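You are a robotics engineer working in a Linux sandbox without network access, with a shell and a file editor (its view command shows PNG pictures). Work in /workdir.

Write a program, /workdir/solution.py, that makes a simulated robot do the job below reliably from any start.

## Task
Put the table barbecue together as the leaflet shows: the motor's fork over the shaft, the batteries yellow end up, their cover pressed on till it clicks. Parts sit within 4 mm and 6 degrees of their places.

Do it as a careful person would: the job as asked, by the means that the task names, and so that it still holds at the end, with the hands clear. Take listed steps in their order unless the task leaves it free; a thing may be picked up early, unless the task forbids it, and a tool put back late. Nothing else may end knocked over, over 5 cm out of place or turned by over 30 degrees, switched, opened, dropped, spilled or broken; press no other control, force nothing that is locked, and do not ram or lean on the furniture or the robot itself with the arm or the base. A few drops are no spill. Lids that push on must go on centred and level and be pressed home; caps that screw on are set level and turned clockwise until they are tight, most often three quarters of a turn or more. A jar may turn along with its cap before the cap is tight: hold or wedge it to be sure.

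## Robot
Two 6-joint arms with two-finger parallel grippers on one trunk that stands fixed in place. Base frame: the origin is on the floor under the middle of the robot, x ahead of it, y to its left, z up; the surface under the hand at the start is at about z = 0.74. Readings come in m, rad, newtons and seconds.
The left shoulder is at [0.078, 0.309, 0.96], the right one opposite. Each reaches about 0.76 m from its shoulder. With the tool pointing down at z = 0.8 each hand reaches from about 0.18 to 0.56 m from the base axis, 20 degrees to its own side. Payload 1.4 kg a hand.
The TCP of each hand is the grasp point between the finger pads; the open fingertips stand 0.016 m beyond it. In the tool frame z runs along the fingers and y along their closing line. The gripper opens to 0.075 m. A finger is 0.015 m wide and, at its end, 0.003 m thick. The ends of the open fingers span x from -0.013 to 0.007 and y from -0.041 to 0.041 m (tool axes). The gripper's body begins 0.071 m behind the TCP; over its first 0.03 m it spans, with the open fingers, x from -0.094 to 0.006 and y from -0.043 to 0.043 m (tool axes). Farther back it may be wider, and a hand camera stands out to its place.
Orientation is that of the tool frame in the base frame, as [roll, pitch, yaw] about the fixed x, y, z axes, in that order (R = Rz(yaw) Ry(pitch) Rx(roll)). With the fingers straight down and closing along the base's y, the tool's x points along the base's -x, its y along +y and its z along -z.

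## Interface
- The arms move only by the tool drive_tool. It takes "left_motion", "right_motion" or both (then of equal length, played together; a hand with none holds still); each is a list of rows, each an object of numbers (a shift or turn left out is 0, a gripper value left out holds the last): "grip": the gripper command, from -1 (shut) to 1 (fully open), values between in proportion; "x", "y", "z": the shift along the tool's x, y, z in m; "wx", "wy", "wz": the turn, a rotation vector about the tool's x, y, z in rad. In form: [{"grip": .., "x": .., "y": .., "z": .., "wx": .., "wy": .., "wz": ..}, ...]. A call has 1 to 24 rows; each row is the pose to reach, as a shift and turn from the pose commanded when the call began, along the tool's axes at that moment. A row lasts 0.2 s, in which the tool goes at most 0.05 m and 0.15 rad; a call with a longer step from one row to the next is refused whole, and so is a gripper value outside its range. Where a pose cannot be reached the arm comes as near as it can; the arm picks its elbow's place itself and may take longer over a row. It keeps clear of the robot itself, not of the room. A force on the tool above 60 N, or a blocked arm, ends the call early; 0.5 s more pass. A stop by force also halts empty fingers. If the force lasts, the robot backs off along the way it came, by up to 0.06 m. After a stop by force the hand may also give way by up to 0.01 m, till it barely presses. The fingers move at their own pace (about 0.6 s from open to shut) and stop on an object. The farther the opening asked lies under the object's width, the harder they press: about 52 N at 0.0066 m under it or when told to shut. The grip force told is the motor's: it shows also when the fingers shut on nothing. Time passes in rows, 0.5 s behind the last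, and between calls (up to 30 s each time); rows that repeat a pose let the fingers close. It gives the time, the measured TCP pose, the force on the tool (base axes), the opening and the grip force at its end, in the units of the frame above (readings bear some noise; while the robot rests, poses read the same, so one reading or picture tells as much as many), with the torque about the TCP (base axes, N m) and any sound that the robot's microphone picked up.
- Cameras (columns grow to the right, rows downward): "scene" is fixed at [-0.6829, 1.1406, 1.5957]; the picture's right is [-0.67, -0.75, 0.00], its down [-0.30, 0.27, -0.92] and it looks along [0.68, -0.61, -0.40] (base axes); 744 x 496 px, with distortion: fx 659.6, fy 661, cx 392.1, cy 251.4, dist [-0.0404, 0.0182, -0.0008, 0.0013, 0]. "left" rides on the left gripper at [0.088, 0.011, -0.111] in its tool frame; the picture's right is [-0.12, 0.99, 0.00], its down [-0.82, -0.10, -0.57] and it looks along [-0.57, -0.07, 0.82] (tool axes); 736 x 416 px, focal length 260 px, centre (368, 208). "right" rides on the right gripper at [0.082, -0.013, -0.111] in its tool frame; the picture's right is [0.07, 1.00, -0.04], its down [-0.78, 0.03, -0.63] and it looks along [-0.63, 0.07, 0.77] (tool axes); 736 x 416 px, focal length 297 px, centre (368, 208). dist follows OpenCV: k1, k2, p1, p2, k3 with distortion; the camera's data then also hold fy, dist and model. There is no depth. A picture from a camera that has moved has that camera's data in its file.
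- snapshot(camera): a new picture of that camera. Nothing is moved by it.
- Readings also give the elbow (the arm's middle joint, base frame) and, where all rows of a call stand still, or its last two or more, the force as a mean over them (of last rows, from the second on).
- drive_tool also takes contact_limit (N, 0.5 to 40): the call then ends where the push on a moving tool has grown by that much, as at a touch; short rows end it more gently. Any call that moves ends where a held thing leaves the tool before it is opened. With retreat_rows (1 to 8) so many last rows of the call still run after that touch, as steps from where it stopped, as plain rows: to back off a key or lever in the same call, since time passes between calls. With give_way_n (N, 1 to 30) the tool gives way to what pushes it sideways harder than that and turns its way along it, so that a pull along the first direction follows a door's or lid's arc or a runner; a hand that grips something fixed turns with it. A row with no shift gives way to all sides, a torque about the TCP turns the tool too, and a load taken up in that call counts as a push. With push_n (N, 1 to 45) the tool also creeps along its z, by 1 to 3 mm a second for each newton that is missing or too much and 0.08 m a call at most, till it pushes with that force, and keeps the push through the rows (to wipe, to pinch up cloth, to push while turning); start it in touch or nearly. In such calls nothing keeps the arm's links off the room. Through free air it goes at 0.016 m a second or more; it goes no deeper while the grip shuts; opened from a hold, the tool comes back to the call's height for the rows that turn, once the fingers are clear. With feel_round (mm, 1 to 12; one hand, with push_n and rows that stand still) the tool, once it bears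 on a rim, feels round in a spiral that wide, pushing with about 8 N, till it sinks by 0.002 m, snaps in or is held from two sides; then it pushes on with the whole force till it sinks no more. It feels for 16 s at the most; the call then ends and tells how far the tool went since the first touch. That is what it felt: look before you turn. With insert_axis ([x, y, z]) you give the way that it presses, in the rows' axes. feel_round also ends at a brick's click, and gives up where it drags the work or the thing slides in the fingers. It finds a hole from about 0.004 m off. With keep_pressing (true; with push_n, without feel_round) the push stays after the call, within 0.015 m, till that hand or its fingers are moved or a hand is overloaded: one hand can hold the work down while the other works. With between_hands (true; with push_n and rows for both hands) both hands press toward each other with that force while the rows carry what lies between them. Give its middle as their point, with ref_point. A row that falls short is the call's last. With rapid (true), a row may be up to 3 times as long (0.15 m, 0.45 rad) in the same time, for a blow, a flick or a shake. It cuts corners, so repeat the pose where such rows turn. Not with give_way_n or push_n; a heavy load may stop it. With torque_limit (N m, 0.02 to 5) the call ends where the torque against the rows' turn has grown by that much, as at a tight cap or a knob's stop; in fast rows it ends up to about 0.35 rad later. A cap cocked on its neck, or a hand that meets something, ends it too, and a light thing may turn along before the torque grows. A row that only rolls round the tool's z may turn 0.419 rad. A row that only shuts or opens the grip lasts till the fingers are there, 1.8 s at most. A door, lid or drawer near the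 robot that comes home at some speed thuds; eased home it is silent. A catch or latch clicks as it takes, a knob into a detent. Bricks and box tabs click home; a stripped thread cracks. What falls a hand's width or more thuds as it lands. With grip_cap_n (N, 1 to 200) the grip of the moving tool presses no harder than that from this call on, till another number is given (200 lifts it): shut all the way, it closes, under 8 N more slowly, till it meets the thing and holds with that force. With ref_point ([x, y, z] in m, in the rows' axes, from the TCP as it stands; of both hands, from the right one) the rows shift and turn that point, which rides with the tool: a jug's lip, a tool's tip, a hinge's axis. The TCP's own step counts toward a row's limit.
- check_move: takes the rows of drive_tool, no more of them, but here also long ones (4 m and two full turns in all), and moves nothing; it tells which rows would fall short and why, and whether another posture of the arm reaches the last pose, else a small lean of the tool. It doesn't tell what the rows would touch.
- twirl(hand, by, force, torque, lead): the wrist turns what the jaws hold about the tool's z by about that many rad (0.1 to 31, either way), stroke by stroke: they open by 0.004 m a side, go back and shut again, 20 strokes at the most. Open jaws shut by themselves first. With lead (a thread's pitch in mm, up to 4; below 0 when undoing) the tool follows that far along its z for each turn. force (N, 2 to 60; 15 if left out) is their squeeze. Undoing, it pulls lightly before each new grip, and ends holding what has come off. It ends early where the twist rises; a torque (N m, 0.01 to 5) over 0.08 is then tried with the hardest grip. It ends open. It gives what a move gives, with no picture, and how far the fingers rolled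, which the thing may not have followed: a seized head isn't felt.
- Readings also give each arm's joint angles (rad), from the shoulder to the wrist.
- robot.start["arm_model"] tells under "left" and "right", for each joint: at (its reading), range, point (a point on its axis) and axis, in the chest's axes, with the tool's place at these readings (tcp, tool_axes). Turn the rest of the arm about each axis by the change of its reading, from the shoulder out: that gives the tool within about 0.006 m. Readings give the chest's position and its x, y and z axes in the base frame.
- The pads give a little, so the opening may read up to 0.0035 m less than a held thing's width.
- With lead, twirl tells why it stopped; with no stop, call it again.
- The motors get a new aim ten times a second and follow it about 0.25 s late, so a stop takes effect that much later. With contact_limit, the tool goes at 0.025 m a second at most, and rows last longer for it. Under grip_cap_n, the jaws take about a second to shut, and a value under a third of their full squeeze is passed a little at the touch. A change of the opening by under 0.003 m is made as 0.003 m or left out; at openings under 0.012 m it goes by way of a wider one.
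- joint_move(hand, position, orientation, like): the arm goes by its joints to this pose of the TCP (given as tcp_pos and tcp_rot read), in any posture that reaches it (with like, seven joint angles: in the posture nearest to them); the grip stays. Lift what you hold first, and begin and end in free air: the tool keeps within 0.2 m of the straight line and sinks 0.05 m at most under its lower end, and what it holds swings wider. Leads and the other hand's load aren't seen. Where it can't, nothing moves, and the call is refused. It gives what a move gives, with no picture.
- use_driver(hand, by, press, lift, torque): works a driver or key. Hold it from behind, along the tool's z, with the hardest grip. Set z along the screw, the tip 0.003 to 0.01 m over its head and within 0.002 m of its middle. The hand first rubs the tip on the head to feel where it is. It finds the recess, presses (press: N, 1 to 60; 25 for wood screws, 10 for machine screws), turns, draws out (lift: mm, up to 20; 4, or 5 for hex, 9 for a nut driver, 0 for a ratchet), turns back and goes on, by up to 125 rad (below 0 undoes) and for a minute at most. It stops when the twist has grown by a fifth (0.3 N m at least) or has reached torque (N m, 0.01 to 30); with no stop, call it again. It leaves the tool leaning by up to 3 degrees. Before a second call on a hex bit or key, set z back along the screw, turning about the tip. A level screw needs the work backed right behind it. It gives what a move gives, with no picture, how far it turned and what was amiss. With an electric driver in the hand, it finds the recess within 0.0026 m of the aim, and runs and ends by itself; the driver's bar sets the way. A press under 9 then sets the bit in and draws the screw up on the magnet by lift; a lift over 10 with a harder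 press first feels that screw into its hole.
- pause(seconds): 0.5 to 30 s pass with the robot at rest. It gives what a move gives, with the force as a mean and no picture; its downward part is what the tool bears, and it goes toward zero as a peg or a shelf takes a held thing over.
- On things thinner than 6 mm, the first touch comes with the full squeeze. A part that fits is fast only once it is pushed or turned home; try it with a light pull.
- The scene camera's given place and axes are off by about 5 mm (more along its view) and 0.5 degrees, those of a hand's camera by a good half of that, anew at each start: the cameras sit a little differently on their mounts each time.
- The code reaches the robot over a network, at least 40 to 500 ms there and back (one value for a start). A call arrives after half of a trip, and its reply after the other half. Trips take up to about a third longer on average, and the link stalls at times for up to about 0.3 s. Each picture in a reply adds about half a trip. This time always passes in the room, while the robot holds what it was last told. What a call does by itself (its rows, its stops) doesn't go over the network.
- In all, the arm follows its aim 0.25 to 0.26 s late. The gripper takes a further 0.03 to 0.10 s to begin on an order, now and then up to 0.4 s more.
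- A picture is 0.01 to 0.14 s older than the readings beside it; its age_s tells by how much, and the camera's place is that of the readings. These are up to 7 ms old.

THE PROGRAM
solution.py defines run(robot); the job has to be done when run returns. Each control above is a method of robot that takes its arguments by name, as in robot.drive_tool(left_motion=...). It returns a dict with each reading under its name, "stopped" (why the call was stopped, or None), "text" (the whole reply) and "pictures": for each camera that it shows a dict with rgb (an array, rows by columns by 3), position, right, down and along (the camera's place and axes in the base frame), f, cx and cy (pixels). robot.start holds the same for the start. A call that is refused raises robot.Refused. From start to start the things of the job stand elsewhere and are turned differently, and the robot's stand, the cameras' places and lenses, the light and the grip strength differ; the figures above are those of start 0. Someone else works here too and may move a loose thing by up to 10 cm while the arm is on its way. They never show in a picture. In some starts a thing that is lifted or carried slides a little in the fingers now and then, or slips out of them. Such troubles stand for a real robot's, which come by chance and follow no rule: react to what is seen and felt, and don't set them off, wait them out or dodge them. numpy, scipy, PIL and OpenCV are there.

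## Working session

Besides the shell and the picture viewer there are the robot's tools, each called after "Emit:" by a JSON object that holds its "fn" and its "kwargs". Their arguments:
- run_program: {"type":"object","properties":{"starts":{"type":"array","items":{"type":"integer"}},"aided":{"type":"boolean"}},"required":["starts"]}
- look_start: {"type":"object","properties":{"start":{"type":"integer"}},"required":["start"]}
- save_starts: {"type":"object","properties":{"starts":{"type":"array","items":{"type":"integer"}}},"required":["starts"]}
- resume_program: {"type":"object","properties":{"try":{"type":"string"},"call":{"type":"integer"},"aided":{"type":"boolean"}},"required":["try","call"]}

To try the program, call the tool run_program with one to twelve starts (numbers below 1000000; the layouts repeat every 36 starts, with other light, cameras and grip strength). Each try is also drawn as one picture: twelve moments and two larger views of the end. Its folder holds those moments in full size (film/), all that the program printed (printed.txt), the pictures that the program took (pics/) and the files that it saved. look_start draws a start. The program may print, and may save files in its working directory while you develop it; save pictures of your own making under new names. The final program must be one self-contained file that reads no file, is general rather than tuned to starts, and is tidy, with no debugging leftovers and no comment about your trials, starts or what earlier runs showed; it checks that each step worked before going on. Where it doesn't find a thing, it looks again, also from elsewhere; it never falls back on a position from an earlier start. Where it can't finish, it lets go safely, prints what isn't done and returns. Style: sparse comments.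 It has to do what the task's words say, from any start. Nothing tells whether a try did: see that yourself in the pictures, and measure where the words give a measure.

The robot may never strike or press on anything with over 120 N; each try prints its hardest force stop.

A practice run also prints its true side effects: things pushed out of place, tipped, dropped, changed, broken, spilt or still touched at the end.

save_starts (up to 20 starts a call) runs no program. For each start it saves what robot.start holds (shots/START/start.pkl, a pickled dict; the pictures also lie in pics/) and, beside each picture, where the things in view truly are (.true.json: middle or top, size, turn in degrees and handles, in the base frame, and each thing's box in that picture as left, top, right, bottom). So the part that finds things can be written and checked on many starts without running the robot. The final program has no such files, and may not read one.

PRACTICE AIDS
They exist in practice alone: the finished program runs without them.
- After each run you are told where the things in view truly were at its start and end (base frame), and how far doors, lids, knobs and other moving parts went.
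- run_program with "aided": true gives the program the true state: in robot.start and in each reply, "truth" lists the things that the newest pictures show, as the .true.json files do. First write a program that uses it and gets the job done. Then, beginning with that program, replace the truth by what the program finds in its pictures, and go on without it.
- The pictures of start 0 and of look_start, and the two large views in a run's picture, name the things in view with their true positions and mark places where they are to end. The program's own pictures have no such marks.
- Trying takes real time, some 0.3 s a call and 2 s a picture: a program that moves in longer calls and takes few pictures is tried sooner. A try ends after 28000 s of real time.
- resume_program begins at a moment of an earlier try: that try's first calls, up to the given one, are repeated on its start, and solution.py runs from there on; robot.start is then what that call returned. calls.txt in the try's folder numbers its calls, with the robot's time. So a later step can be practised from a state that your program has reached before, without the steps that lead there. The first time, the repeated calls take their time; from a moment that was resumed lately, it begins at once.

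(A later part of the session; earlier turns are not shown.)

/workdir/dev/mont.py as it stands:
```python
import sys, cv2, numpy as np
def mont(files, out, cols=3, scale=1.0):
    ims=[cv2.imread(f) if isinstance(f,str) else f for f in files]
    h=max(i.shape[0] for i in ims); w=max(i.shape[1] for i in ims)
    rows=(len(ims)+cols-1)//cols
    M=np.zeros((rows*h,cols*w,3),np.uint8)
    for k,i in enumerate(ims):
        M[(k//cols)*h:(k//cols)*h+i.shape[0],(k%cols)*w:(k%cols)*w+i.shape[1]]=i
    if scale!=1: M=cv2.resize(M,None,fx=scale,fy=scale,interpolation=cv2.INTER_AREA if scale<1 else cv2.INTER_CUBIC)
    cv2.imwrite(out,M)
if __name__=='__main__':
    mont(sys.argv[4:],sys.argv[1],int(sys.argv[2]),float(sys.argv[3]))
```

```bash
cd /workdir && cat src/g_plan.py
```

```text
from f_find import *  # build: drop


# ---------------------------------------------------------------- planning

REGRIP_COST, DRAG_COST, PULL_COST, HOPELESS_COST = 2.5, 2.0, 4.6, 9.0


class Planner(Finder):
    """Chooses grips, places to set parts down, and where the trough has to stand."""

    def grips(self, kind):
        holds = kind.holds
        return pose(holds.axes, holds.points * self.scale - PAD * holds.axes[..., 2])

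    def opening(self, kind, hold):
        width = kind.holds.widths[hold] * self.scale
        return np.clip(WIDEST, width + 0.009, width + 2 * kind.play)

    def lift(self, thing):
        """How far a part has to be raised to come free."""
        return 0.008 + (thing.kind.entry if thing.rides_on(self.trough) else thing.kind.lift)

    def seat_on_trough(self, step):
        _, place, yaw = STEPS[step]
        return pose(rz(yaw * DEG), np.multiply(place, MM * self.scale))

    def riders(self):
        """The trough and all that is on it."""
        return [thing for thing in self.things if thing.rides_on(self.trough)]

    # grips

    def strain(self, arm, tools, rise, rough=False):
        """What it costs to come near the arm's limits at the poses and `rise` above them."""
        solve = arm.joints_for if rough else arm.solve
        spare = np.minimum(solve(tools)[1], solve(shift(z=rise) @ tools)[1]) - 0.03 * rough
        return np.where(spare > 0.025, 8 * (0.25 - spare).clip(0), np.inf)

    def pick_costs(self, arm, thing, at=None, ignore=()):
        """For each hold, the cost of taking the thing by it, and the best of its like turns."""
        kind, real = thing.kind, at is None
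        tools = (thing.at if real else at) @ kind.turns[:, None] @ self.grips(kind)
        distinct, first, back = np.unique(tools.reshape(-1, 16).round(5) + 0, True, True, axis=0)
        distinct = distinct.reshape(-1, 4, 4)
        lift = self.lift(thing) if real else 0.018
        costs = self.strain(arm, distinct, lift)
        for tool in thing.tried * real:
            costs += 2 * np.exp(-norm(twist_between(tool, distinct) * np.repeat([50, 4], 3), axis=1) ** 2)
        openings = self.opening(kind, first % tools.shape[1])
        for opening in np.unique(openings[np.isfinite(costs)]):
            some = np.isfinite(costs) & (openings == opening)
            there = distinct[some]
            ends = np.array([there, there @ shift(z=-0.04), shift(z=lift) @ there])
            gaps = self.clearance(arm, arm.solve(ends)[0], opening,
                                  ignore=ignore if real else [thing]).min(0)
            costs[some] += np.where(gaps > 0.002, 100 * (0.004 - gaps).clip(0), np.inf)
        costs = costs[back].reshape(tools.shape[:2])
        return costs.min(0), costs.argmin(0)

    def room_costs(self, arm, step):
        """For each hold, the cost of its own, and none but if the hand has room at the seat."""
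        kind, size = STEPS[step][0], pose(np.eye(3) * self.scale)
        bodies = [self.trough.body] + [(STEPS[k][0].shape, self.trough.at @ self.seat_on_trough(k) @ size)
                                       for k in range(step)]
        tools = self.trough.at @ self.seat_on_trough(step) @ self.grips(kind)
        costs = kind.holds.costs.copy()
        for width in np.unique(kind.holds.widths):
            some, balls = kind.holds.widths == width, arm.hand_balls(width * self.scale + 0.004)
            radii = balls[:, 3] + 0.005 * (balls[:, 3] > 0.008)
            gaps = self.gap(apply(tools[some], balls[:, :3]), radii, bodies)
            costs[some] += np.where(gaps > -0.003, 500 * (0.001 - gaps).clip(0), np.inf)
        return costs

    def seat_costs(self, arm, step):
        kind = STEPS[step][0]
        tools = self.trough.at @ self.seat_on_trough(step) @ self.grips(kind)
        costs = self.room_costs(arm, step) + self.strain(arm, tools, kind.entry + 0.02)
        some = np.isfinite(costs)
        if some.any():
            gaps = self.clearance(arm, arm.solve(tools[some])[0], 0.03,
                                  ignore=self.riders() + [self.parts[step]])
            costs[some] += np.where(gaps > 0.008, 0, np.inf)
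        return costs

    def plan_direct(self, step):
        """The cheapest arm, hold and like turn that bring a step's part to its seat in one go."""
        plans = []
        for arm in self.arms:
            costs, turns = self.pick_costs(arm, self.parts[step])
            costs += self.seat_costs(arm, step)
            plans.append((costs.min(), arm, costs.argmin(), turns[costs.argmin()]))
        return min(plans, key=lambda plan: plan[0])

    # the table from above

    def free_map(self, bodies, above=0.0):
        """Each cell's distance from the bodies' parts that stand higher than `above`."""
        free = np.ones(MAP_SIZE, np.uint8)
        for shape, placement in bodies:
            for hull in shape.hulls:
                corners = apply(placement, hull)
                if corners[:, 2].max() > self.level + above:
                    patch(free, corners, 0)
        return cv2.distanceTransform(free, cv2.DIST_L2, 5).clip(0, 100) * CELL

    def mark_table(self):
        """The table is trusted only as far as things stand on it."""
        area = np.zeros(MAP_SIZE, np.uint8)
        patch(area, np.concatenate([apply(thing.body[1], thing.kind.shape.corners)
                                    for thing in self.things if thing.parent is self.table]), 1)
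        self.inland = cv2.distanceTransform(area, cv2.DIST_L2, 5) * CELL

    def free_spots(self, thing, keep_off=()):
        """Upright poses on the table where the thing has room, and a cost for tight ones."""
        kind = thing.kind
        x, y, yaw = combinations(np.arange(0.2, 0.72, 0.025), np.arange(-0.75, 0.5, 0.025),
                                 np.arange(0, 360 / len(kind.turns), 30) * DEG)
        spots = pose(rz(yaw), np.c_[x, y, 0 * x + self.level])
        bodies = [t.body for t in self.things if t is not thing] + list(keep_off)
        outline = footprint(kind.shape.probes * self.scale)
        room = least_on(self.free_map(bodies), spots, outline)
        good = (room > 0.018) & (least_on(self.inland, spots, outline) > 0.003)
        return spots[good], 40 * (0.045 - room[good]).clip(0)

    def plan_shift(self, step, keep_off=()):
        """A spot to bring a step's part to, from which it can be taken on to its seat."""
        thing = self.parts[step]
        kind, grips = thing.kind, self.grips(thing.kind)
        spots, crowded = self.free_spots(thing, keep_off)
        picks = [self.pick_costs(arm, thing) for arm in self.arms]
        seats = [kind.holds.costs if keep_off else self.seat_costs(arm, step) for arm in self.arms]

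        def cheapest(arm, costs):
            holds = [k for k in np.lexsort((costs, ~kind.holds.usual)) if np.isfinite(costs[k])][:40]
            turns = kind.turns[::len(kind.turns) // 6 or 1]
            tools = spots[:, None] @ (turns[:, None] @ grips[holds]).reshape(-1, 4, 4)
            return (self.strain(arm, tools, 0.02, rough=True)
                    + np.tile(costs[holds], len(turns))).min(1, initial=np.inf)

        there = [cheapest(arm, pick[0] + kind.holds.costs) for arm, pick in zip(self.arms, picks)]
        onward = [cheapest(arm, seat) for arm, seat in zip(self.arms, seats)]
        rough = (np.min(there, 0) + np.min(onward, 0) + crowded
                 + norm(spots[:, :3, 3] - thing.at[:3, 3], axis=1))
        plans = []
        for k in np.argsort(rough)[:min(60, np.isfinite(rough).sum())]:
            onward = min((self.pick_costs(arm, thing, spots[k])[0] + seat).min()
                         for arm, seat in zip(self.arms, seats))
            for arm, (costs, turns) in zip(self.arms, picks):
                down, down_turns = self.pick_costs(arm, thing, spots[k])
                costs = costs + kind.holds.costs + down + onward + crowded[k]
                hold = costs.argmin()
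                if np.isfinite(costs[hold]):
                    plans.append((costs[hold], arm, hold, turns[hold],
                                  spots[k] @ kind.turns[down_turns[hold]]))
            if len(plans) > 5:
                break
        return min(plans, key=lambda plan: plan[0])[1:] if plans else None

    def plan_press(self, step):
        """An arm, and where its fingertips go on the top of a seated part, in the trough's axes."""
        heading, pitch = combinations(np.arange(0, 360, 15) * DEG, np.arange(0, 25, 5) * DEG)
        touches = (self.seat_on_trough(step) @ shift(z=STEPS[step][0].shape.high[2] * self.scale)
                   @ pose(rz(heading) @ ry(-pitch) @ DOWN) @ shift(z=-0.015))
        tools, plans = self.trough.at @ touches, []
        for arm in self.arms:
            gaps = self.clearance(arm, arm.solve(tools)[0], 0.024, ignore=[self.parts[step]])
            costs = (self.strain(arm, tools, 0.03) + 8 * pitch + np.abs(np.sin(heading))
                     + np.where(gaps > 0.002, 0, np.inf))
            plans.append((costs.min(), arm, touches[costs.argmin()]))
        return min(plans, key=lambda plan: plan[0])

    def plan_pull(self, thing):
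        """How to draw a far part nearer under a fingertip: the arm, its pose and the way."""
        corners = apply(thing.body[1], thing.kind.shape.corners)
        top = np.r_[apply(thing.body[1], thing.kind.shape.middle)[:2], corners[:, 2].max()]
        arm = min(self.arms, key=lambda one: norm(top - one.foot))
        if thing.parent is not self.table or norm(top - arm.foot) < 0.66:
            return None
        radial = np.arctan2(*(top - arm.foot)[1::-1])
        heading, pitch, roll = combinations(radial + np.arange(-30, 31, 10) * DEG,
                                            np.arange(40, 86, 5) * DEG, np.arange(-90, 91, 30) * DEG)
        axes = (rz(heading) @ ry(-pitch) @ DOWN @ rz(roll))[roll != 0]
        tips = (finger_sections()[0] * MM + [0, WIDEST / 2, 0])
        tips = np.r_[tips, tips * [1, -1, 1]] @ axes.mT
        lowest = tips[np.arange(len(tips)), tips[..., 2].argmin(1)]
        tools = pose(axes, top + 0.004 * rz(radial)[:, 0] - lowest)

        def costs(tools):
            gaps = self.clearance(arm, arm.solve(tools)[0], WIDEST, ignore=[thing])
            return self.strain(arm, tools, 0.015) + np.where(gaps > 0.008, 0, np.inf)

        first = costs(tools) + 4 * tools[:, 2, 2]
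        room = self.free_map([t.body for t in self.things if t is not thing])
        outline, plans = footprint(corners - top), []
        for angle, length in product(radial + np.arange(-60, 61, 20) * DEG, (0.03, 0.06, 0.09)):
            way = -length * rz(angle)[:, 0]
            gaps = least_on(room, pose(position=np.linspace(top, top + way, 8)), outline)
            if gaps.min() > min(0.02, gaps[0] - 0.003):
                both_ends = first + costs(shift(*way) @ tools)
                taking = self.pick_costs(arm, thing, shift(*way) @ thing.at)[0] + thing.kind.holds.costs
                cost = both_ends.min() + min(taking.min(), HOPELESS_COST) + 10 * norm(top + way - arm.foot)
                plans.append((cost, arm, tools[both_ends.argmin()], way))
        plans = [plan for plan in plans if np.isfinite(plan[0])]
        return min(plans, key=lambda plan: plan[0])[1:] if plans else None

    # the trough's place

    def stand_costs(self, stands, steps, rough):
        """For each pose of the trough, what the steps would cost. The first has to be possible."""
        total = np.zeros(len(stands))
        for step, holds in steps:
            kind, alive = STEPS[step][0], np.isfinite(total)
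            best = np.full(alive.sum(), np.inf if step == steps[0][0] else HOPELESS_COST)
            for arm, costs in zip(self.arms, holds):
                for hold in np.nonzero(np.isfinite(costs) & kind.holds.usual)[0]:
                    open_to = best > costs[hold]
                    if open_to.any():
                        tools = stands[alive][open_to] @ (self.seat_on_trough(step) @ self.grips(kind)[hold])
                        cost = costs[hold] + self.strain(arm, tools, kind.entry + 0.025, rough)
                        rear = apply(tools, [arm.mount[:3, 3], (-0.08, 0, -0.08)])
                        cost[rear[..., 0].min(1) < 0.19] = np.inf
                        best[open_to] = np.minimum(best[open_to], cost)
            total[alive] += best
            total[total > total.min() + 16] = np.inf
        return total

    def rehearse(self, stand, steps):
        """What the steps would cost with the trough at one pose, minding all that is in the way."""
        before, total = [(thing.parent, thing.local) for thing in self.things], 0
        self.trough.local = inv(self.table.at) @ stand
        for step in steps:
            thing = self.parts[step]
            picks = np.array([self.pick_costs(arm, thing)[0] for arm in self.arms])
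            seats = np.array([self.seat_costs(arm, step) for arm in self.arms])
            regrip = REGRIP_COST if thing.parent is self.table else np.inf
            total += min((picks + seats).min(), min(picks.min() + regrip, 2 * HOPELESS_COST)
                         + min(seats.min(), 2 * HOPELESS_COST)) * (1 + (step == steps[0]))
            thing.parent, thing.local = self.trough, self.seat_on_trough(step)
        for thing, (parent, local) in zip(self.things, before):
            thing.parent, thing.local = parent, local
        return total

    def plan_drag(self, steps):
        """The trough's way to the best place for the steps, and the small parts that bar it."""
        here, riders = self.trough.at, self.riders()
        grid = [here[0, 3] + np.arange(-30, 8) * 0.018, here[1, 3] + np.arange(-14, 15) * 0.018,
                yaw_of(here) + np.arange(-20, 21) * 9 * DEG]
        x, y, yaw = combinations(*grid)
        number = np.arange(len(x)).reshape([len(g) for g in grid])
        stands, start = pose(rz(yaw), np.c_[x, y, 0 * x + here[2, 3]]), number[30, 14, 20]

        outline = footprint(np.concatenate([apply(inv(here) @ t.body[1], t.kind.shape.probes)
                                            for t in riders] + [TROUGH_FLOOR * self.scale]))
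        tiers = np.array([0, 0.036, 0.053, 0.075])
        tier = np.searchsorted(tiers, outline[:, 2] - 0.005).clip(1) - 1
        near = np.nonzero((least_on(self.inland, stands, outline[tier == 0]) > 0.012)
                          | (norm(stands[:, :3, 3] - here[:3, 3], axis=1) < 0.04)
                          & (np.abs(yaw - yaw[start]) < 10 * DEG))[0]

        def gaps(things, tiers):
            least, bodies = np.zeros(len(stands)), [thing.body for thing in things]
            least[near] = np.min([least_on(self.free_map(bodies, above), stands[near], outline[tier == k])
                                  for k, above in enumerate(tiers)], 0)
            return least

        rest = [t for t in self.things if t not in riders and t.rides_on(self.table)]
        small = [t for t in rest if t.kind in (MOTOR, BATTERY, COVER)]
        groups = [[t for t in rest if t not in small]] + [[t] for t in small]
        passing = np.array([gaps(group, tiers) for group in groups])
        beside = np.array([gaps([t for t in group if t in self.parts], 0 * tiers) for group in groups])
        crowded = 60 * (0.03 - beside).clip(0) + 4 * (beside < 0.005)
        crowded[0] /= 4

        moves = np.array([m for m in product((-1, 0, 1), repeat=3) if any(m)])
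        inner = np.intersect1d(number[1:-1, 1:-1, 1:-1], near)
        tails = np.repeat(inner, len(moves))
        heads = tails + np.tile(moves @ number.strides // number.itemsize, len(inner))
        lengths = np.tile(norm(moves * [0.018, 0.018, 0.025], axis=1), len(inner))
        ways = []
        for stays in product((True, False), repeat=len(small)):
            stays = np.array([True, *stays])
            gap = passing[stays].min(0)
            free = gap[heads] > min(0.009, gap[start] - 0.002)
            weights = lengths * (2 + 500 * (0.025 - gap[heads]).clip(0))
            graph = csr_matrix((weights[free], (tails[free], heads[free])), (len(x), len(x)))
            cost, before = dijkstra(graph, indices=start, return_predecessors=True)
            cost += DRAG_COST * (cost > 0) + REGRIP_COST * (~stays).sum() + crowded[stays].sum(0)
            ways.append((cost, before, [t for t, stay in zip(small, stays[1:]) if not stay]))

        holds = []
        for step in steps:
            regrip = REGRIP_COST if self.parts[step].parent is self.table else np.inf
            holds.append((step, [self.room_costs(arm, step) + np.minimum(
                self.pick_costs(arm, self.parts[step], ignore=riders)[0], regrip) for arm in self.arms]))
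        way = np.min([cost for cost, _, _ in ways], 0)
        goals = np.nonzero(np.isfinite(way))[0]
        for rough in (True, False):
            total = way[goals] + self.stand_costs(stands[goals], holds, rough)
            goals = goals[np.argsort(total)[:min(200, np.isfinite(total).sum())]]
        trials = [start]
        for goal in goals:
            apart = norm(twist_between(stands[goal], stands[trials]) * np.repeat([1, 0.12], 3), axis=1)
            if len(trials) < 10 and apart.min() > 0.005 * len(trials):
                trials.append(goal)
        path = [min(trials, key=lambda goal: way[goal] + self.rehearse(stands[goal], steps))]
        _, before, barring = min(ways, key=lambda one: one[0][path[0]])
        while path[-1] != start:
            path.append(before[path[-1]])
        corners = np.c_[x, y, yaw][path[::-1]]
        corners[1:-1] = (corners[:-2] + 2 * corners[1:-1] + corners[2:]) / 4
        return pose(rz(corners[:, 2]), np.insert(corners[:, :2], 2, here[2, 3], 1)), barring

    def plan_trough_grip(self, path):
        """The arm and hold that take the trough farthest along its way."""
        grips, riders, plans = self.grips(TROUGH), self.riders(), []
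        for arm in self.arms:
            costs = self.pick_costs(arm, self.trough)[0] + TROUGH.holds.costs
            for hold in np.nonzero(np.isfinite(costs))[0]:
                angles, spare = arm.solve(path @ grips[hold])
                free = (spare > 0.025) & (self.clearance(arm, angles, 0.02, ignore=riders) > 0.012)
                reach = np.cumprod(free).sum()
                while 1 < reach < len(path) and spare[reach - 1] < 0.12:
                    reach -= 1
                cost = costs[hold] + 4 * (0.25 - spare[reach - 1]).clip(0)
                plans.append((cost - 0.6 * reach - 3 * (reach == len(path)), arm, hold, reach))
        plans = [plan for plan in plans if plan[3] > 1]
        return min(plans, key=lambda plan: plan[0])[1:] if plans else None
```

```bash
cd /workdir && cat src/i_job.py
```

```text
from g_plan import *  # build: drop


# ---------------------------------------------------------------- handling the parts

CREEP = sigmas(0.4, 0.1, 0.4, 0.15, 0.8, 0.15)
OFFSETS = np.transpose(combinations(*[np.arange(-3.2, 3.3, 0.4) * MM] * 2))
PATIENCE = 45


class Handler(Planner):
    """Takes, carries, drags and seats things, and checks each move."""

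    def base(self, step):
        return self.all(MOTOR)[0] if STEPS[step][0] in (BATTERY, COVER) else self.trough

    def seat(self, step):
        base, seat = self.base(step), self.seat_on_trough(step)
        if base is not self.trough:
            seat = inv(self.seat_on_trough(self.parts.index(base))) @ seat
        return base.at @ seat

    def off_seat(self, step):
        return twist_between(np.eye(4), inv(self.seat(step)) @ self.parts[step].at)

    def approach(self, arm, thing, grip, opening, short=0):
        """Brings the jaws to a pose on the thing, looking on the way."""
        planned = thing.at @ grip
        thing.tried.append(planned)
        self.park(self.other(arm))
        self.hover(arm, planned)
        for back in (0.03, short):
            view = self.look(arm)
            if not self.track(view, thing):
                raise Lost(thing)
            self.mind_twins([view], thing)
            change = twist_between(planned, thing.at @ grip)
            if norm(change[:3]) > 0.012 or norm(change[3:]) > 8 * DEG:
                thing.tried.pop()
                raise Trouble(f"the {thing.kind.name} has moved")
            if back > short:
                arm.jaws(opening)
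            arm.trim()
            arm.move(self.stand_off(arm, thing.at @ grip, back, opening), 0.008)

    def grasp(self, arm, thing, hold):
        kind = thing.kind
        self.approach(arm, thing, self.grips(kind)[hold], self.opening(kind, hold))
        arm.jaws(0)
        print('  width', arm.width, 'miss', arm.miss / sigmas(1, 1, 1, 1, 1, 1))  # dev
        if not -0.0035 < arm.width - kind.holds.widths[hold] * self.scale < 0.002 or arm.width < 0.001:
            arm.jaws(self.opening(kind, hold))
            arm.move(self.stand_off(arm, arm.at, 0.03, arm.width))
            raise Trouble(f"the {kind.name} was not gripped well")

    def take(self, arm, thing, hold, like):
        kind, grip = thing.kind, self.grips(thing.kind)[hold]
        note(f'{kind.name.split()[-1]}:{arm.side[0]}{hold}@{kind.holds.rows[hold, 4]:.0f}')  # dev
        thing.local = thing.local @ kind.turns[like]
        self.grasp(arm, thing, hold)
        offset = twist_between(np.eye(4), inv(arm.at) @ thing.at @ grip)
        print('  offset', offset / sigmas(1, 1, 1, 1, 1, 1))  # dev
        centred = nudged(np.eye(4), offset * [1, 0, 1, 0, 1, 0])
        lift, self.origin = self.lift(thing), (thing.parent, thing.local)
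        thing.attach(arm, arm.at @ centred @ inv(grip), sigmas(1.2, 0.6, 1.2, 0.8, 1.2, 0.8))
        arm.hold(thing)
        self.track(self.look(arm), thing)
        arm.move(shift(z=lift) @ arm.aim, 0.008)
        if arm.miss[2] < -0.003:
            arm.trim()
            arm.move(arm.aim, 0.004)

    def preview(self, arm, tool):
        """Looks at the trough from where a load that hides it is going to be held."""
        self.park(self.other(arm))
        self.travel(arm, self.within_reach(arm, shift(z=0.08) @ tool), 0.065)
        if not self.track(self.look(arm), self.trough):
            raise Lost(self.trough)

    def watch(self, arm, base=None):
        """Looks at how the load sits in the hand, and at what it is to go on."""
        view = self.look(arm)
        arm.held.loosen(CREEP)
        if base is not None and not self.track(view, base):
            base = self.trough if base.rides_on(self.trough) else base
            fit = self.fit(view, base)
            if fit.length > 150 and fit.score < base.kind.plain:
                raise Lost(base)
        self.track(view, arm.held)

    def lower(self, arm, place, start, end=-0.001):
        """Lets the load down over a place until it bears; tells how high over it that is."""
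        lag = 0
        for height in np.r_[np.arange(start - 0.002, end + 0.001, -0.004), end]:
            arm.move(shift(z=height) @ place @ inv(arm.held.local), 0.003)
            print('  down', round(height / MM), arm.miss / sigmas(1, 1, 1, 1, 1, 1), arm.force)  # dev
            if arm.miss[2] > np.clip(lag + 0.0018, 0.0028, 0.006):
                break
            lag = arm.miss[2]
        return arm.held.at[2, 3] - place[2, 3]

    def insert(self, arm, base, seat, entry):
        """Lets the load into a seat on `base`. Where it lands on the rim, it is lifted and tried
        at the likeliest spot that is left."""
        thing, rim = arm.held, entry * self.scale
        stretch = np.maximum(thing.kind.slack / 0.0018, 1)
        chances = np.exp(-0.5 * (norm(OFFSETS, axis=1) / 0.0013) ** 2)

        def tool(aside, height):
            return self.within_reach(arm, base.at @ seat @ shift(*aside, height) @ inv(thing.local))

        def off():
            return twist_between(np.eye(4), inv(base.at @ seat) @ thing.at)

        self.travel(arm, tool((0, 0), rim + 0.02))
        for attempt in range(16):
            aside = OFFSETS[chances.argmax()] * stretch
            for height in (0.012, 0.007, 0.003)[attempt > 0:]:
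                if attempt % 2 == 0 and height > 0.003:
                    self.watch(arm, base)
                if attempt == 0 or height == 0.003:
                    arm.trim()
                arm.move(tool(aside, rim + height), 0.004)
                print('  over', aside / MM, off() / sigmas(1, 1, 1, 1, 1, 1), 'miss', arm.miss / sigmas(1, 1, 1, 1, 1, 1), arm.force)  # dev
            chances *= 1 - 0.8 * np.exp(-0.5 * (norm(OFFSETS - off()[:2] / stretch, axis=1) / 0.0006) ** 2)
            height = self.lower(arm, base.at @ seat @ shift(*aside), rim)
            near_enough = np.clip(entry - 0.01, 0.004, 0.004 + 0.006 * (attempt > 1))
            if height < near_enough:
                self.watch(arm, base)
                print('  lowered', (off() / sigmas(1, 1, 1, 1, 1, 1)).round(1))  # dev
                if off()[2] < near_enough and norm(off()[3:]) < 4 * DEG:
                    return
            note('x')  # dev
            rim = max(rim, min(height, entry * self.scale + 0.004))
            arm.move(tool(aside, rim + 0.012), 0.008)
        raise Trouble(f"the {thing.kind.name} does not go into its seat")

    def centre(self, arm, step):
        """Shifts a load that has much play in its seat to the middle of it."""
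        for _ in range(3):
            if norm(self.off_seat(step)[:2]) < 0.001:
                break
            note('c')  # dev
            arm.move(self.seat(step) @ shift(z=0.006) @ inv(arm.held.local), 0.003)
            arm.trim()
            self.lower(arm, self.seat(step), 0.005, 0)
            self.watch(arm, self.base(step))
            print('  centred', self.off_seat(step) / sigmas(1, 1, 1, 1, 1, 1))  # dev

    def release(self, arm, thing, parent, place, deviations):
        """Opens the jaws a little and draws them away. The thing rests level with the place."""
        arm.held, thing.fallen = None, parent is self.table and place[2, 2] < 0.9
        thing.attach(parent, nudged(place, twist_between(place, thing.at) * (PUSHED > 0)), deviations)
        arm.jaws(arm.width + 0.008)
        self.withdraw(arm)

    def withdraw(self, arm):
        tool = arm.at
        arm.move(self.within_reach(arm, shift(z=0.028) @ tool), 0.008)
        self.hover(arm, tool)

    def suppose_seated(self, step):
        thing, slack = self.parts[step], self.parts[step].kind.slack
        off = self.off_seat(step)[:2].clip(-slack / 2, slack / 2)
        thing.attach(self.base(step), self.seat(step) @ shift(*off),
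                     sigmas(*(0.6 * slack / MM), 0.5, 0.4, 0.3, 0.6))

    def looks_seated(self, views, step):
        """Whether the pictures show a part in its seat; None if they cannot show it."""
        self.suppose_seated(step)
        seen = [self.track(view, self.parts[step]) for view in views]
        off = self.off_seat(step)
        print('  end', self.parts[step].kind.name, seen, (off / sigmas(1, 1, 1, 1, 1, 1)).round(1))  # dev
        if any(one is not None for one in seen):
            return bool(any(seen) and norm(off[:3]) < 0.004 and norm(off[3:]) < 6 * DEG)

    def check(self, views, step):
        """Makes sure that a part is in its seat; in doubt, by closer looks from two sides."""
        thing = self.parts[step]
        if self.looks_seated(views, step) is False:
            note('?')  # dev
            views = self.look_at(apply(thing.body[1], thing.kind.shape.middle), 0.2)
            if self.looks_seated(views, step) is False:
                self.done.discard(step)
                if not any(self.observe(view, thing) for view in views):
                    raise Lost(thing)
                raise Trouble(f"the {thing.kind.name} does not sit well")

    def put(self, arm, step):
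        thing, base = self.parts[step], self.base(step)
        self.insert(arm, base, inv(base.at) @ self.seat(step), thing.kind.entry)
        if thing.kind is GRATE:
            self.centre(arm, step)
        self.done.add(step)
        self.latched |= thing.kind is COVER and arm.clicked
        self.release(arm, thing, base, self.seat(step), JOLTED)
        self.check([self.look(arm)], step)
        thing.tried.clear()

    def put_back(self, arm):
        parent, local = self.origin
        note('back')  # dev
        if parent is self.table:
            return self.set_down(arm, parent.at @ local)
        kind = arm.held.kind
        self.insert(arm, parent, local, kind.entry if parent.rides_on(self.trough) else kind.lift)
        self.release(arm, arm.held, parent, parent.at @ local, JOLTED)

    def set_down(self, arm, spot):
        thing = arm.held
        self.travel(arm, self.within_reach(arm, shift(z=0.018) @ spot @ inv(thing.local)))
        self.watch(arm)
        arm.trim()
        self.lower(arm, spot, 0.012)
        self.release(arm, thing, self.table, spot, STANDING)
        if self.track(self.look(arm), thing) is False:
            raise Lost(thing)

    def press(self, step):
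        """Presses on a seated part with the fingertips, ever harder, till it clicks."""
        cost, arm, touch = self.plan_press(step)
        self.presses += 1
        if not np.isfinite(cost):
            raise Trouble("no hand can press on the cover")
        self.approach(arm, self.trough, touch, 0.024, 0.008)
        start, arm.clicked = arm.at, False
        for force in (6, 14, 22, 28, 34, 40, 45, 45):
            arm.push(force)
            print('  press', force, twist_between(start, arm.at) / sigmas(1, 1, 1, 1, 1, 1), arm.force, tru('cover', 'trough'))  # dev
            if arm.clicked or start[2, 3] - arm.at[2, 3] > 0.02:
                break
        self.latched, self.shaken = arm.clicked, True
        note(f'press{force}{"!" if arm.clicked else "?"}')  # dev
        arm.move(start, 0.003)
        self.withdraw(arm)
        self.check([self.look(arm)], step)

    def pull(self, thing):
        """Slides a part into reach under a fingertip, and tells whether there was a way to."""
        plan = self.plan_pull(thing)
        if plan is None:
            return False
        arm, tool, way = plan
        note(f'pull{thing.kind.name}{arm.joints_for(tool)[0].round(1)}{way.round(3)}')  # dev
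        touch = inv(thing.at) @ tool
        self.approach(arm, thing, inv(thing.at) @ shift(z=0.008) @ tool, WIDEST)
        arm.trim()
        pressed = shift(z=-0.004) @ thing.at @ touch
        arm.move(pressed, 0.003)
        print('  pressed', arm.miss / sigmas(1, 1, 1, 1, 1, 1), arm.force)  # dev
        thing.attach(self.table, shift(*way) @ thing.at, STANDING + PUSHED * [0.7, 0.7, 0, 0, 0, 3])
        arm.move(shift(*way) @ pressed, 0.005)
        print('  pulled', arm.miss / sigmas(1, 1, 1, 1, 1, 1), arm.force)  # dev
        self.withdraw(arm)
        view = self.look(arm)
        self.mind_slide(view, thing, -way, 60)
        if not self.track(view, thing):
            raise Lost(thing)
        return True

    def drag(self, path):
        plan = self.plan_trough_grip(path)
        if plan is None:
            raise Trouble("no hand can move the trough")
        arm, hold, reach = plan
        note(f'drag:{arm.side[0]}{reach}/{len(path)}>{yaw_of(path[-1]) / DEG:.0f}')  # dev
        self.grasp(arm, self.trough, hold)
        offset, self.shaken = inv(self.trough.at) @ arm.at, bool(self.done)
        self.trough.attach(arm, self.trough.at, STANDING)
        try:
            arm.follow(arm.solve(path[:reach] @ offset)[0], pace=0.2)
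            self.trough.tried.clear()
            arm.move(arm.at, 0.004)
        finally:
            self.release(arm, self.trough, self.table, path[reach - 1], STANDING + PUSHED / 2)
        if not self.track(self.look(arm), self.trough):
            raise Lost(self.trough)


# ---------------------------------------------------------------- the job

COVERED_BY = {GRATE: SPIT, REST: SPIT, SHAFT: MOTOR, MOTOR: BATTERY, BATTERY: COVER, SPIT: GUARD}
COVER_STEP = [kind for kind, _, _ in STEPS].index(COVER)


class Job(Handler):
    def __init__(self, robot):
        super().__init__(robot)
        self.done, self.missing, self.errands = set(), [], []
        self.docked = self.shaken = self.latched = False
        self.presses = self.recentrings = 0

    def take_stock(self):
        self.survey()
        self.trough, self.parts = self.all(TROUGH)[0], []
        for kind, _, _ in STEPS:
            self.parts.append(next(thing for thing in self.all(kind) if thing not in self.parts))
        self.mark_table()

    def carry(self, arm, step, hold, like, errand):
        """Takes up a part. What is to be done with it is tried in turn till the hand is free."""
        self.errands = [errand, self.put_back, self.put_back]
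        self.done.discard(step)
        self.take(arm, self.parts[step], hold, like)

    def move_aside(self, step, keep_off=()):
        plan = self.plan_shift(step, keep_off)
        if plan is not None:
            arm, hold, like, spot = plan
            note('aside')  # dev
            self.carry(arm, step, hold, like, partial(self.set_down, spot=spot))
        return plan is not None

    def bring_trough(self, step):
        """Works toward a place for the trough where the hands reach all its seats, and tells
        whether there was anything to do."""
        path, barring = self.plan_drag([k for k in range(step, len(STEPS) if step else 1)
                                        if k not in self.done])
        if barring:
            swept = [(TROUGH.shape, stand @ pose(np.eye(3) * self.scale)) for stand in path]
            if not self.move_aside(self.parts.index(barring[0]), swept):
                raise Trouble(f"the {barring[0].kind.name} is in the trough's way")
        elif len(path) > 1:
            self.drag(path)
        else:
            self.docked = step > 0
        return bool(barring) or len(path) > 1

    def review(self):
        """Checks the parts that are in place and can still be reached."""
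        views = self.look_at(apply(self.trough.body[1], TROUGH.shape.middle), 0.26)
        if not sum(bool(self.track(view, self.trough)) for view in views):
            raise Lost(self.trough)
        placed = [STEPS[step][0] for step in self.done]
        for step in sorted(self.done):
            if COVERED_BY.get(STEPS[step][0]) not in placed:
                self.check(views, step)
        if SPIT not in placed and norm(self.off_seat(0)[:2]) > 0.0018 and self.recentrings < 3:
            self.recentrings += 1
            self.done.discard(0)
        self.shaken = False

    def advance(self, step):
        """Does the next thing that a step needs."""
        thing = self.parts[step]
        easiest = min(self.seat_costs(arm, step).min() for arm in self.arms)
        if (step and not self.docked or easiest > HOPELESS_COST) and self.bring_trough(step):
            return
        if self.shaken:
            return self.review()
        taking = min((self.pick_costs(arm, thing)[0] + thing.kind.holds.costs).min() for arm in self.arms)
        if taking > PULL_COST + 2 * len(thing.tried) and self.pull(thing):
            return
        cost, arm, hold, like = self.plan_direct(step)
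        print(' cost', round(cost, 1), round(easiest, 1))  # dev
        if cost > easiest + REGRIP_COST and self.move_aside(step):
            return
        if not np.isfinite(cost):
            if self.bring_trough(step):
                return
            raise Trouble(f"no hand can bring the {thing.kind.name} to its seat")
        if thing.kind is GRATE and not thing.rides_on(self.trough):
            self.preview(arm, self.seat(step) @ self.grips(GRATE)[hold])
        self.carry(arm, step, hold, like, partial(self.put, step=step))

    def recover(self, thing):
        """Finds a thing again. It may have gone with what it rests on, or fallen."""
        base = thing.parent
        if isinstance(base, Thing):
            views = self.look_at(apply(base.body[1], base.kind.shape.middle), 0.32)
            if not sum(bool(self.track(view, base)) for view in views):
                return self.recover(base)
            if sum(bool(self.track(view, thing)) for view in views):
                return
            thing.fallen = True
        if thing.fallen:
            self.done -= {step for step, part in enumerate(self.parts) if part.rides_on(thing)}
        self.search(thing)
        self.shaken |= bool(self.done) and (thing.fallen or thing is self.trough)
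        self.docked &= thing is not self.trough

    def act(self):
        """Does the one thing that is most urgent, and tells whether there was any."""
        busy = [arm for arm in self.arms if arm.held]
        if self.missing:
            self.recover(self.missing[-1])
            self.missing.pop()
        elif busy:
            self.errands[0](busy[0])
        elif COVER_STEP in self.done and not self.latched and self.presses < 3:
            self.press(COVER_STEP)
        elif len(self.done) < len(STEPS):
            self.advance(min(set(range(len(STEPS))) - self.done))
        else:
            return False
        return True

    def take_in(self, trouble):
        """Takes note of what has gone wrong."""
        note(f'[{trouble} #{len(LOG)}]')  # dev
        if not isinstance(trouble, Lost):
            self.errands = self.errands[1:] or [self.let_go]
            return
        thing = trouble.thing
        if thing.parent in self.arms:
            thing.parent.held, thing.fallen = None, True
            thing.attach(self.table, shift(z=self.level - thing.at[2, 3]) @ thing.at, JOLTED)
        self.missing.append(thing)

    def let_go(self, arm):
        """Sets the load down at the nearest free spot of the table that the hand can reach."""
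        spots = self.free_spots(arm.held)[0]
        costs = (self.strain(arm, spots @ inv(arm.held.local), 0.02)
                 + 10 * norm(twist_between(arm.held.at, spots) * np.repeat([1, 0.1], 3), axis=1))
        if not np.isfinite(costs).any():
            raise Trouble(f"there is no place for the {arm.held.kind.name}")
        self.set_down(arm, spots[costs.argmin()])

    def work(self):
        self.take_stock()
        most, idle = 0, 0
        while idle < PATIENCE:
            try:
                if not self.act():
                    return
            except Trouble as trouble:
                self.take_in(trouble)
                idle += 2
            most, idle = max(most, len(self.done)), 0 if len(self.done) > most else idle + 1
        raise Trouble("the job makes no headway")

    def wind_up(self):
        """Frees the hands, draws them back, and says what is left undone."""
        for arm in self.arms:
            for chore in [self.let_go] * bool(arm.held) + [self.park]:
                try:
                    chore(arm)
                except Trouble as trouble:
                    print(f"While clearing up: {trouble}.")
        left = [kind.name for step, (kind, _, _) in enumerate(STEPS) if step not in self.done]
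        left += ["the cover's click"] * (not self.latched)
        print(f"Not done: {', '.join(left)}." if left else "The barbecue is put together.")


def run(robot):
    job = Job(robot)
    try:
        job.work()
    except Trouble as trouble:
        print(f"Stopped: {trouble}.")
    job.wind_up()
```

```bash
cd /workdir && cat dev/hook.py dev/o.sh dev/ed.py dev/r4.py; ls runs | tail -12; tail -5 /tmp/mall; ps aux | grep -c mock
```

```text
# ---- dev hooks: logging
import pickle, time, traceback, builtins
np.set_printoptions(precision=2,suppress=True,linewidth=200)
LOG=[]; FITS=[]; OUT=[]; T0=time.time()
def print(*a,**k): OUT.append(' '.join(str(x) for x in a))
def say(*a): print(*a); builtins.print(*a)
NOTES=[]
def note(a):
    print('NOTE',a,len(LOG))
    if len(a)<3 or a not in NOTES[-1:]: NOTES.append(a)
class Tap:
    def __init__(s,r): s.r=r; s.start=r.start; s.Refused=r.Refused; LOG.append(('start',{},s.slim(r.start))); s.clock=0
    def slim(s,r):
        r=dict(r); r['pictures']={c:{**p,'rgb':cv2.imencode('.png',p['rgb'])[1]} for c,p in r.get('pictures',{}).items()}; return r
    def __getattr__(s,n):
        def f(**k):
            try: r=getattr(s.r,n)(**k)
            except s.r.Refused as e: print('   REFUSED',n,e); LOG.append((n,k,{'refused':str(e)})); raise
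            LOG.append((n,k,s.slim(r))); s.clock=r.get('clock',s.clock)
            odd={a:b for a,b in r.items() if not a.startswith(('left_','right_','chest','left joints','right joints')) and a not in('text','pictures','clock','truth','taken','stopped')}
            if odd or r['stopped']: print('   !!',len(LOG)-1,n,str(odd or r['stopped'])[:260])
            return r
        return f
_fit=Room.fit
def fit(s,view,thing,*a,**k):
    t=time.time(); F=_fit(s,view,thing,*a,**k); d=twist_between(thing.at,F.at)/sigmas(1,1,1,1,1,1)
    sl,no=s.expect(view,thing)
    FITS.append(dict(pic=view.id,kind=thing.kind.name,camera=view.camera,guess=thing.at,at=F.at,scale=s.scale,score=F.score,length=F.length,spread=sl@s.belief.spread@sl.T+no,others=[(o.kind.name,o.at) for o in s.things if o is not thing]))
    print(f'     fit {len(FITS)-1} pic {view.id} {thing.kind.name} {F.score:.2f}/{F.length:.0f} d',d.round(1),f'scale {s.scale:.4f}')
    return F
Room.fit=fit
MASKS={}
def tight(s,arm,g,path):
    G=s.clearance(arm,path,arm.width,s.load_of(arm)); G0=s.clearance(arm,path,arm.width); A=s.gap_between_arms(arm,path)-.02; k=np.minimum(G,A).argmin()
    c,r,tool=arm.balls(path[k],arm.width)
    if arm.held: l=apply(tool,s.load_of(arm)); c=np.r_[c,l]; r=np.r_[r,0*l[:,0]]
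    w=min([(s.gap(c,r,[t.body]),t.kind.name) for t in s.things if t is not arm.held]+[(s.gap(c,r,[(TRUNK,np.eye(4))]),'trunk')])
    print(f'  TIGHT {g:.2f} at {k}/{len(path)} all {G[k]*1000:.0f} noload {G0[k]*1000:.0f} arms {A[k]*1000:.0f} {w[1]} {w[0]*1000:.0f}',path[0],path[-1])
Room.tight=tight
_look=Room.look
def look(s,arm=None):
    v=_look(s,arm); v.id=len(LOG)-1; MASKS[v.id]=np.packbits(v.clear); return v
Room.look=look
def finish():
    say(' '.join(NOTES),f'{time.time()-T0:.0f}s')
    open('out.txt','w').write('\n'.join(OUT)); pickle.dump(dict(log=LOG,fits=FITS,masks=MASKS),open('log.pkl','wb')); pickle.dump(STATES,open('states.pkl','wb'))
import io,zlib,glob
STATES={}
def dump_state(job):
    G={id(v):k for k,v in globals().items() if isinstance(v,(Kind,Shape)) or isinstance(v,type) and v.__module__==Job.__module__}
    class P(pickle.Pickler):
        def persistent_id(s,o): return 'robot' if o is job.robot else 'none' if isinstance(o,View) else G.get(id(o))
    b=io.BytesIO(); P(b).dump(job); STATES[len(LOG)-1]=zlib.compress(b.getvalue(),1); print('STATE',len(LOG)-1)
def load_state(robot,run,call):
    class U(pickle.Unpickler):
        def persistent_load(s,k): return robot if k=='robot' else None if k=='none' else globals()[k]
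    return U(io.BytesIO(zlib.decompress(pickle.load(open(f'/workdir/runs/{run}/states.pkl','rb'))[call]))).load()
def dumping(cls,name):
    f=getattr(cls,name)
    def g(s,*a,**k):
        if isinstance(s.robot,Tap): dump_state(s)
        return f(s,*a,**k)
    setattr(cls,name,g)
dumping(Job,'act')
def tru(*names):
    r=[r for _,_,r in LOG if r.get('truth')]
    return ' | '.join(f"{x['name'].split()[-1]} {x['centre']} {x['yaw']:.0f} t{x.get('tilt')}" for x in (r[-1]['truth'] if r else []) if x['name'].split()[-1] in names)
def truths():
    T={}
    for _,_,r in LOG:
        t=r.get('truth') or []
        if isinstance(t,dict): t=t['things']
        N={}
        for a in t: N.setdefault(a['name'].split()[-1],{})[tuple(a['centre'])]=a
        for n,v in N.items():
            if len(v)>=len(T.get(n,[])): T[n]=list(v.values())
    return T
def from_truth(job,T,wide=sigmas(3,3,.3,.15,.15,2)):
    s=T['trough'][0]['size'][0]/.312; z=T['trough'][0]['foot_top_z'][0]+.002
    job.belief.scale=s; job.table.local[2,3]=z
    P=lambda t,dy=0:pose(rz((t['yaw']+dy)*DEG),(*t['centre'][:2],z))
    job.add(TROUGH,P(T['trough'][0])@shift(-.025*s,-.0225*s),wide)
    for n,k in dict(grate=GRATE,battery=BATTERY,cover=COVER,guard=GUARD).items():
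        for t in T.get(n,[]): job.add(k,P(t),wide)
    job.add(MOTOR,P(T['motor'][0])@shift(.0055*s),wide)
    for n,k,dy in (('rest',REST_RACK,0),('shaft',CRADLE,0),('spit',SPIT_RACK,90)):
        M=P(T[n][0],dy); M[:2,3]=np.mean([t['centre'][:2] for t in T[n]],0); M=M@shift(-STOCK[k][0][1][0]*MM*s)
        job.add(k,M,wide)
    if 'leaflet' in T: job.add(LEAFLET,T['leaflet'],wide)
def assign(job):
    job.trough=job.all(TROUGH)[0]; job.parts=[]
    for kind,*_ in STEPS: job.parts.append([t for t in job.all(kind) if t not in job.parts][0])
    job.mark_table()
#!/bin/bash
# o.sh RUN pattern before after: log excerpt, with runs of like fits folded
grep -m1 -B${3:-20} -A${4:-3} -- "$2" /workdir/runs/$1/out.txt | awk '/^ +fit/{k=$4 $5 $6; sub(/[0-9.]+\/[0-9]+$/,"",k); sub(/ scale.*/,""); gsub(/ +/," "); if(k==last){pp=p;p=$0;next} if(pp)print pp; if(p)print p; pp="";p=$0;last=k;next} {if(/slide/){p="";pp=""} if(pp)print pp; if(p)print p; p="";pp="";last=""; gsub(/ +/," "); print substr($0,1,130)}'
def sub(f,*pairs):
    f='/workdir/'+f; s=open(f).read()
    for a,b in zip(pairs[::2],pairs[1::2]):
        if isinstance(a,tuple):
            assert s.count(a[0])==1,(a[0],s.count(a[0])); i=s.index(a[0]); j=s.index(a[1],i+1) if a[1] else len(s); s=s[:i]+b+s[j:]
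        else:
            assert s.count(a)==1,(a,s.count(a)); s=s.replace(a,b)
    open(f,'w').write(s)
def run(robot):
    tap=Tap(robot)
    try:
        job=load_state(tap,'020_start27',31); arm=job.arms[0]; t=job.all(COVER)[0]; job.park(job.arms[1]); M=sigmas(1,1,1,1,1,1)
        def pos(): return np.array([x['centre'] for x in LOG[-1][2]['truth'] if 'cover' in x['name']][0])
        for i,(pitch,roll,depth,side) in enumerate([(65,-90,4,0),(75,-90,4,1),(65,-90,8,-1),(65,90,4,1),(65,-60,4,-1),(60,-40,4,1),(55,-90,4,-1),(65,-90,1.5,1),(55,-15,4,-1),(80,-90,4,1)]):
            top=apply(t.body[1],[0,0,.0287]); radial=np.arctan2(*(top-arm.foot)[1::-1])
            axes=rz(radial)@ry(-pitch*DEG)@DOWN@rz(roll*DEG); tips=finger_sections()[0]*MM+[0,WIDEST/2,0]; tips=np.r_[tips,tips*[1,-1,1]]@axes.T
            tool=pose(axes,top+.004*rz(radial)[:,0]-tips[tips[:,2].argmin()]); touch=inv(t.at)@tool
            a,sp=arm.solve(tool); g=job.clearance(arm,a,WIDEST,ignore=[t])
            if sp<.02 or g<.006: say(pitch,roll,'skip',round(sp,2),round(g,3)); continue
            job.travel(arm,shift(z=.012)@tool,WIDEST); t.loosen(PUSHED); job.track(job.look(arm),t); arm.trim()
            arm.move(shift(z=.008)@t.at@touch); arm.trim()
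            P=shift(z=-depth*MM)@t.at@touch; arm.move(P,.003); p0=pos(); m0=arm.miss/M; f0=arm.force
            way=-.014*rz(radial+side*1.3)[:,0]; arm.move(shift(*way)@P,.005); d=pos()-p0
            say(pitch,roll,depth,'moved',round(d@unit(way)/MM),m0[2].round(1),(arm.miss/M)[2].round(1),f0[2],arm.force[2])
            t.local=inv(job.table.at)@shift(*d[:2])@t.at
            arm.move(shift(z=.02)@arm.aim,.008)
    except Exception: say(traceback.format_exc()[-700:])
    finish()
018_start7
018_start8
019_start1
019_start9
020_start27
020_start29
020_start4
021_start27
022_start1
022_start18
022_start27
022_start6
27 72s grL10 (moL0) [trL0 0.36,0.06,-160] grL0 reR10 reR30 shR8 moL0 baR0 baL30 (coL47*) coL10 SP guR47
28 63s grR30 [trR20 0.45,-0.01,-166] grR20 reR20 reR30 shR13 moR20 baR0 baR0 coR30 SP guR20
29 46s grL47 [trR30 0.44,0.05,-169] grL20 reR20 reR40 shR13 moR0 baR40 baR47 (coR20*) coR0 SP guR20
30 55s grR30 (<the right arm finds no free way>) grL30 [trL10 0.34,-0.01,-99] grR0 reR10 reR0 shR21 moR0 baR0 baR0 coR52 SP guR52
31 55s grR30 [trR20 0.39,-0.06,-106] grR10 reR20 reR0 shR21 moR0 (baR60) baR0 baR0 coR47 SP guR20
2
```

```bash
cd /workdir && cat dev/replay.py | head -80; sed -n 1,40p dev/sf.py; cat dev/bt.py | head -40
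```

```text
# replay.py RUN: runs solution.py on the logged replies of RUN (writes out.txt etc. to /tmp/replay)
import sys,os,pickle,cv2,glob
os.environ['OMP_NUM_THREADS']=os.environ['OPENBLAS_NUM_THREADS']='1'
L=pickle.load(open(sorted(glob.glob(f'/workdir/runs/*{sys.argv[1]}/log.pkl'))[-1],'rb'))['log']; END=int(sys.argv[2]) if len(sys.argv)>2 else len(L)
def fat(r): return {**r,'pictures':{c:{**p,'rgb':cv2.imdecode(p['rgb'],1)} for c,p in r['pictures'].items()}}
class R:
    class Refused(Exception): pass
    start=fat(L[0][2]); i=0
    def __getattr__(s,n):
        def f(**k):
            s.i+=1
            assert s.i<END and L[s.i][0]==n,(s.i,n)
            if 'refused' in L[s.i][2]: raise s.Refused(L[s.i][2]['refused'])
            return fat(L[s.i][2])
        return f
os.makedirs('/tmp/replay',exist_ok=True); sys.path.insert(0,'/workdir'); import solution; os.chdir('/tmp/replay')
if os.environ.get('PROF'):
    import cProfile,pstats; cProfile.run('solution.run(R())','/tmp/prof'); pstats.Stats('/tmp/prof').sort_stats('cumtime').print_stats(28)
else: solution.run(R())
# sf.py run cols zoom items...: f12 = fit overlay (cropped), p30 = whole picture, p30:x:y:w:h = crop (upright coords)
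import sys,glob,pickle; sys.path.insert(0,'/workdir/src'); sys.path.insert(0,'/workdir/dev')
from d_arm import *
import b_parts
from mont import mont
KINDS={k.name:k for k in vars(b_parts).values() if isinstance(k,Kind)}
def load(run): return pickle.load(open(sorted(glob.glob(f'/workdir/runs/*{run}/log.pkl'))[-1],'rb'))
def picture(D,i,c=None):
    P=D['log'][i][2]['pictures']; c=c or list(P)[0]; p=dict(P[c]); p['rgb']=cv2.imdecode(p['rgb'],1); return c,p
def view_of(D,F):
    c,p=picture(D,F['pic']); v=View(p,F['camera']); v.clear=np.unpackbits(D['masks'][F['pic']]).reshape(v.clear.shape); v.name=c
    S=pose(np.eye(3)*F['scale'])
    return v,[(KINDS[n].shape,a@S) for n,a in F['others'] if n in KINDS]
import os
CROP=tuple(map(int,os.environ.get("C","620,400").split(",")))
def overlay(D,k,z,crop=CROP):
    F=D['fits'][k] if isinstance(k,int) else k; v,O=view_of(D,F); sh=KINDS[F['kind']].shape
    idx,pts,ln=visible_edges(v,sh,F['at'],F['scale'],O,3000); px=v.project(apply(F['at'],pts if len(idx) else sh.corners))[0]
    if z==0: z=float(np.clip(min(np.array(crop)/(np.ptp(px,axis=0)+30)),0.84,5))
    im=cv2.resize(v.rgb[...,::-1],None,fx=z,fy=z,interpolation=cv2.INTER_CUBIC)
    if len(idx) and not os.environ.get("RAW"):
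        w=match(v,F['at'][None],pts,sh.tangent[idx],ln,0.8)[2][0]
        for p,ww in zip(px,w): cv2.circle(im,tuple((((p+0.5)*z-0.5)*16).astype(int)),12 if z>1.2 else 4,(0,255,0) if ww>0.3 else (255,0,255),-1,cv2.LINE_AA,4)
    c=(px.min(0)+px.max(0))/2*z; w,h=crop
    x=int(np.clip(c[0]-w/2,0,max(0,im.shape[1]-w))); y=int(np.clip(c[1]-h/2,0,max(0,im.shape[0]-h))); im=im[y:y+h,x:x+w]
    im=np.ascontiguousarray(im[::-1,::-1] if v.name!='scene' else im)
    cv2.putText(im,f"f{k if isinstance(k,int) else ''} p{F['pic']} {F['score']:.2f}",(5,18),0,0.55,(255,255,0),2); return im
if __name__=='__main__':
    D=load(sys.argv[1]); z=float(sys.argv[3]); ims=[]
    for a in sys.argv[4:]:
        if a[0]=='@': D=load(a[1:]); continue
        if a[0]=='f': ims.append(overlay(D,int(a[1:]),z)); continue
        i,*r=map(int,a[1:].split(':')); c,p=picture(D,i); im=p['rgb'][...,::-1]
        if c!='scene': im=im[::-1,::-1]
        if r: im=im[r[1]:r[1]+r[3],r[0]:r[0]+r[2]]
        zz=z or min(620/im.shape[1],400/im.shape[0])
        im=cv2.resize(np.ascontiguousarray(im),None,fx=zz,fy=zz,interpolation=cv2.INTER_CUBIC); cv2.putText(im,a,(5,18),0,0.55,(255,255,0),2); ims.append(im)
    mont(ims,'/workdir/view/a.png',int(sys.argv[2]))
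# bt.py RUN a b: belief (guess before the fit) minus truth, per fit, base frame mm
import sys,pickle,glob; sys.path.insert(0,'/workdir/src'); sys.path.insert(0,'/workdir/dev')
from sf import *
np.set_printoptions(precision=1,suppress=True,linewidth=200)
D=load(sys.argv[1]); a,b=int(sys.argv[2]),int(sys.argv[3]); last=None
print('true scale',[x['size'][0]/.312 for _,_,r in D['log'] for x in r.get('truth') or [] if 'trough' in x['name']][:1])
for k,F in list(enumerate(D['fits']))[a:b]:
    T=[x for x in D['log'][F['pic']][2].get('truth') or [] if x['name'].split()[-1]==F['kind'].split()[-1] and 'of the' not in F['kind']]
    if not T or last==(F['pic'],F['kind']): continue
    last=(F['pic'],F['kind']); m=KINDS[F['kind']].shape.middle*F['scale']
    if F['kind']=='trough': m=np.array([.025,.0225,.0825])*F['scale']
    g,f=apply(F['guess'],m),apply(F['at'],m); t=min((np.array(x['centre']) for x in T),key=lambda c:norm(c-g))
    print(k,F['pic'],F['kind'][-7:],f"{F['score']:.2f}",(g-t)/MM,(f-t)/MM,f"{F['scale']:.4f}")
```

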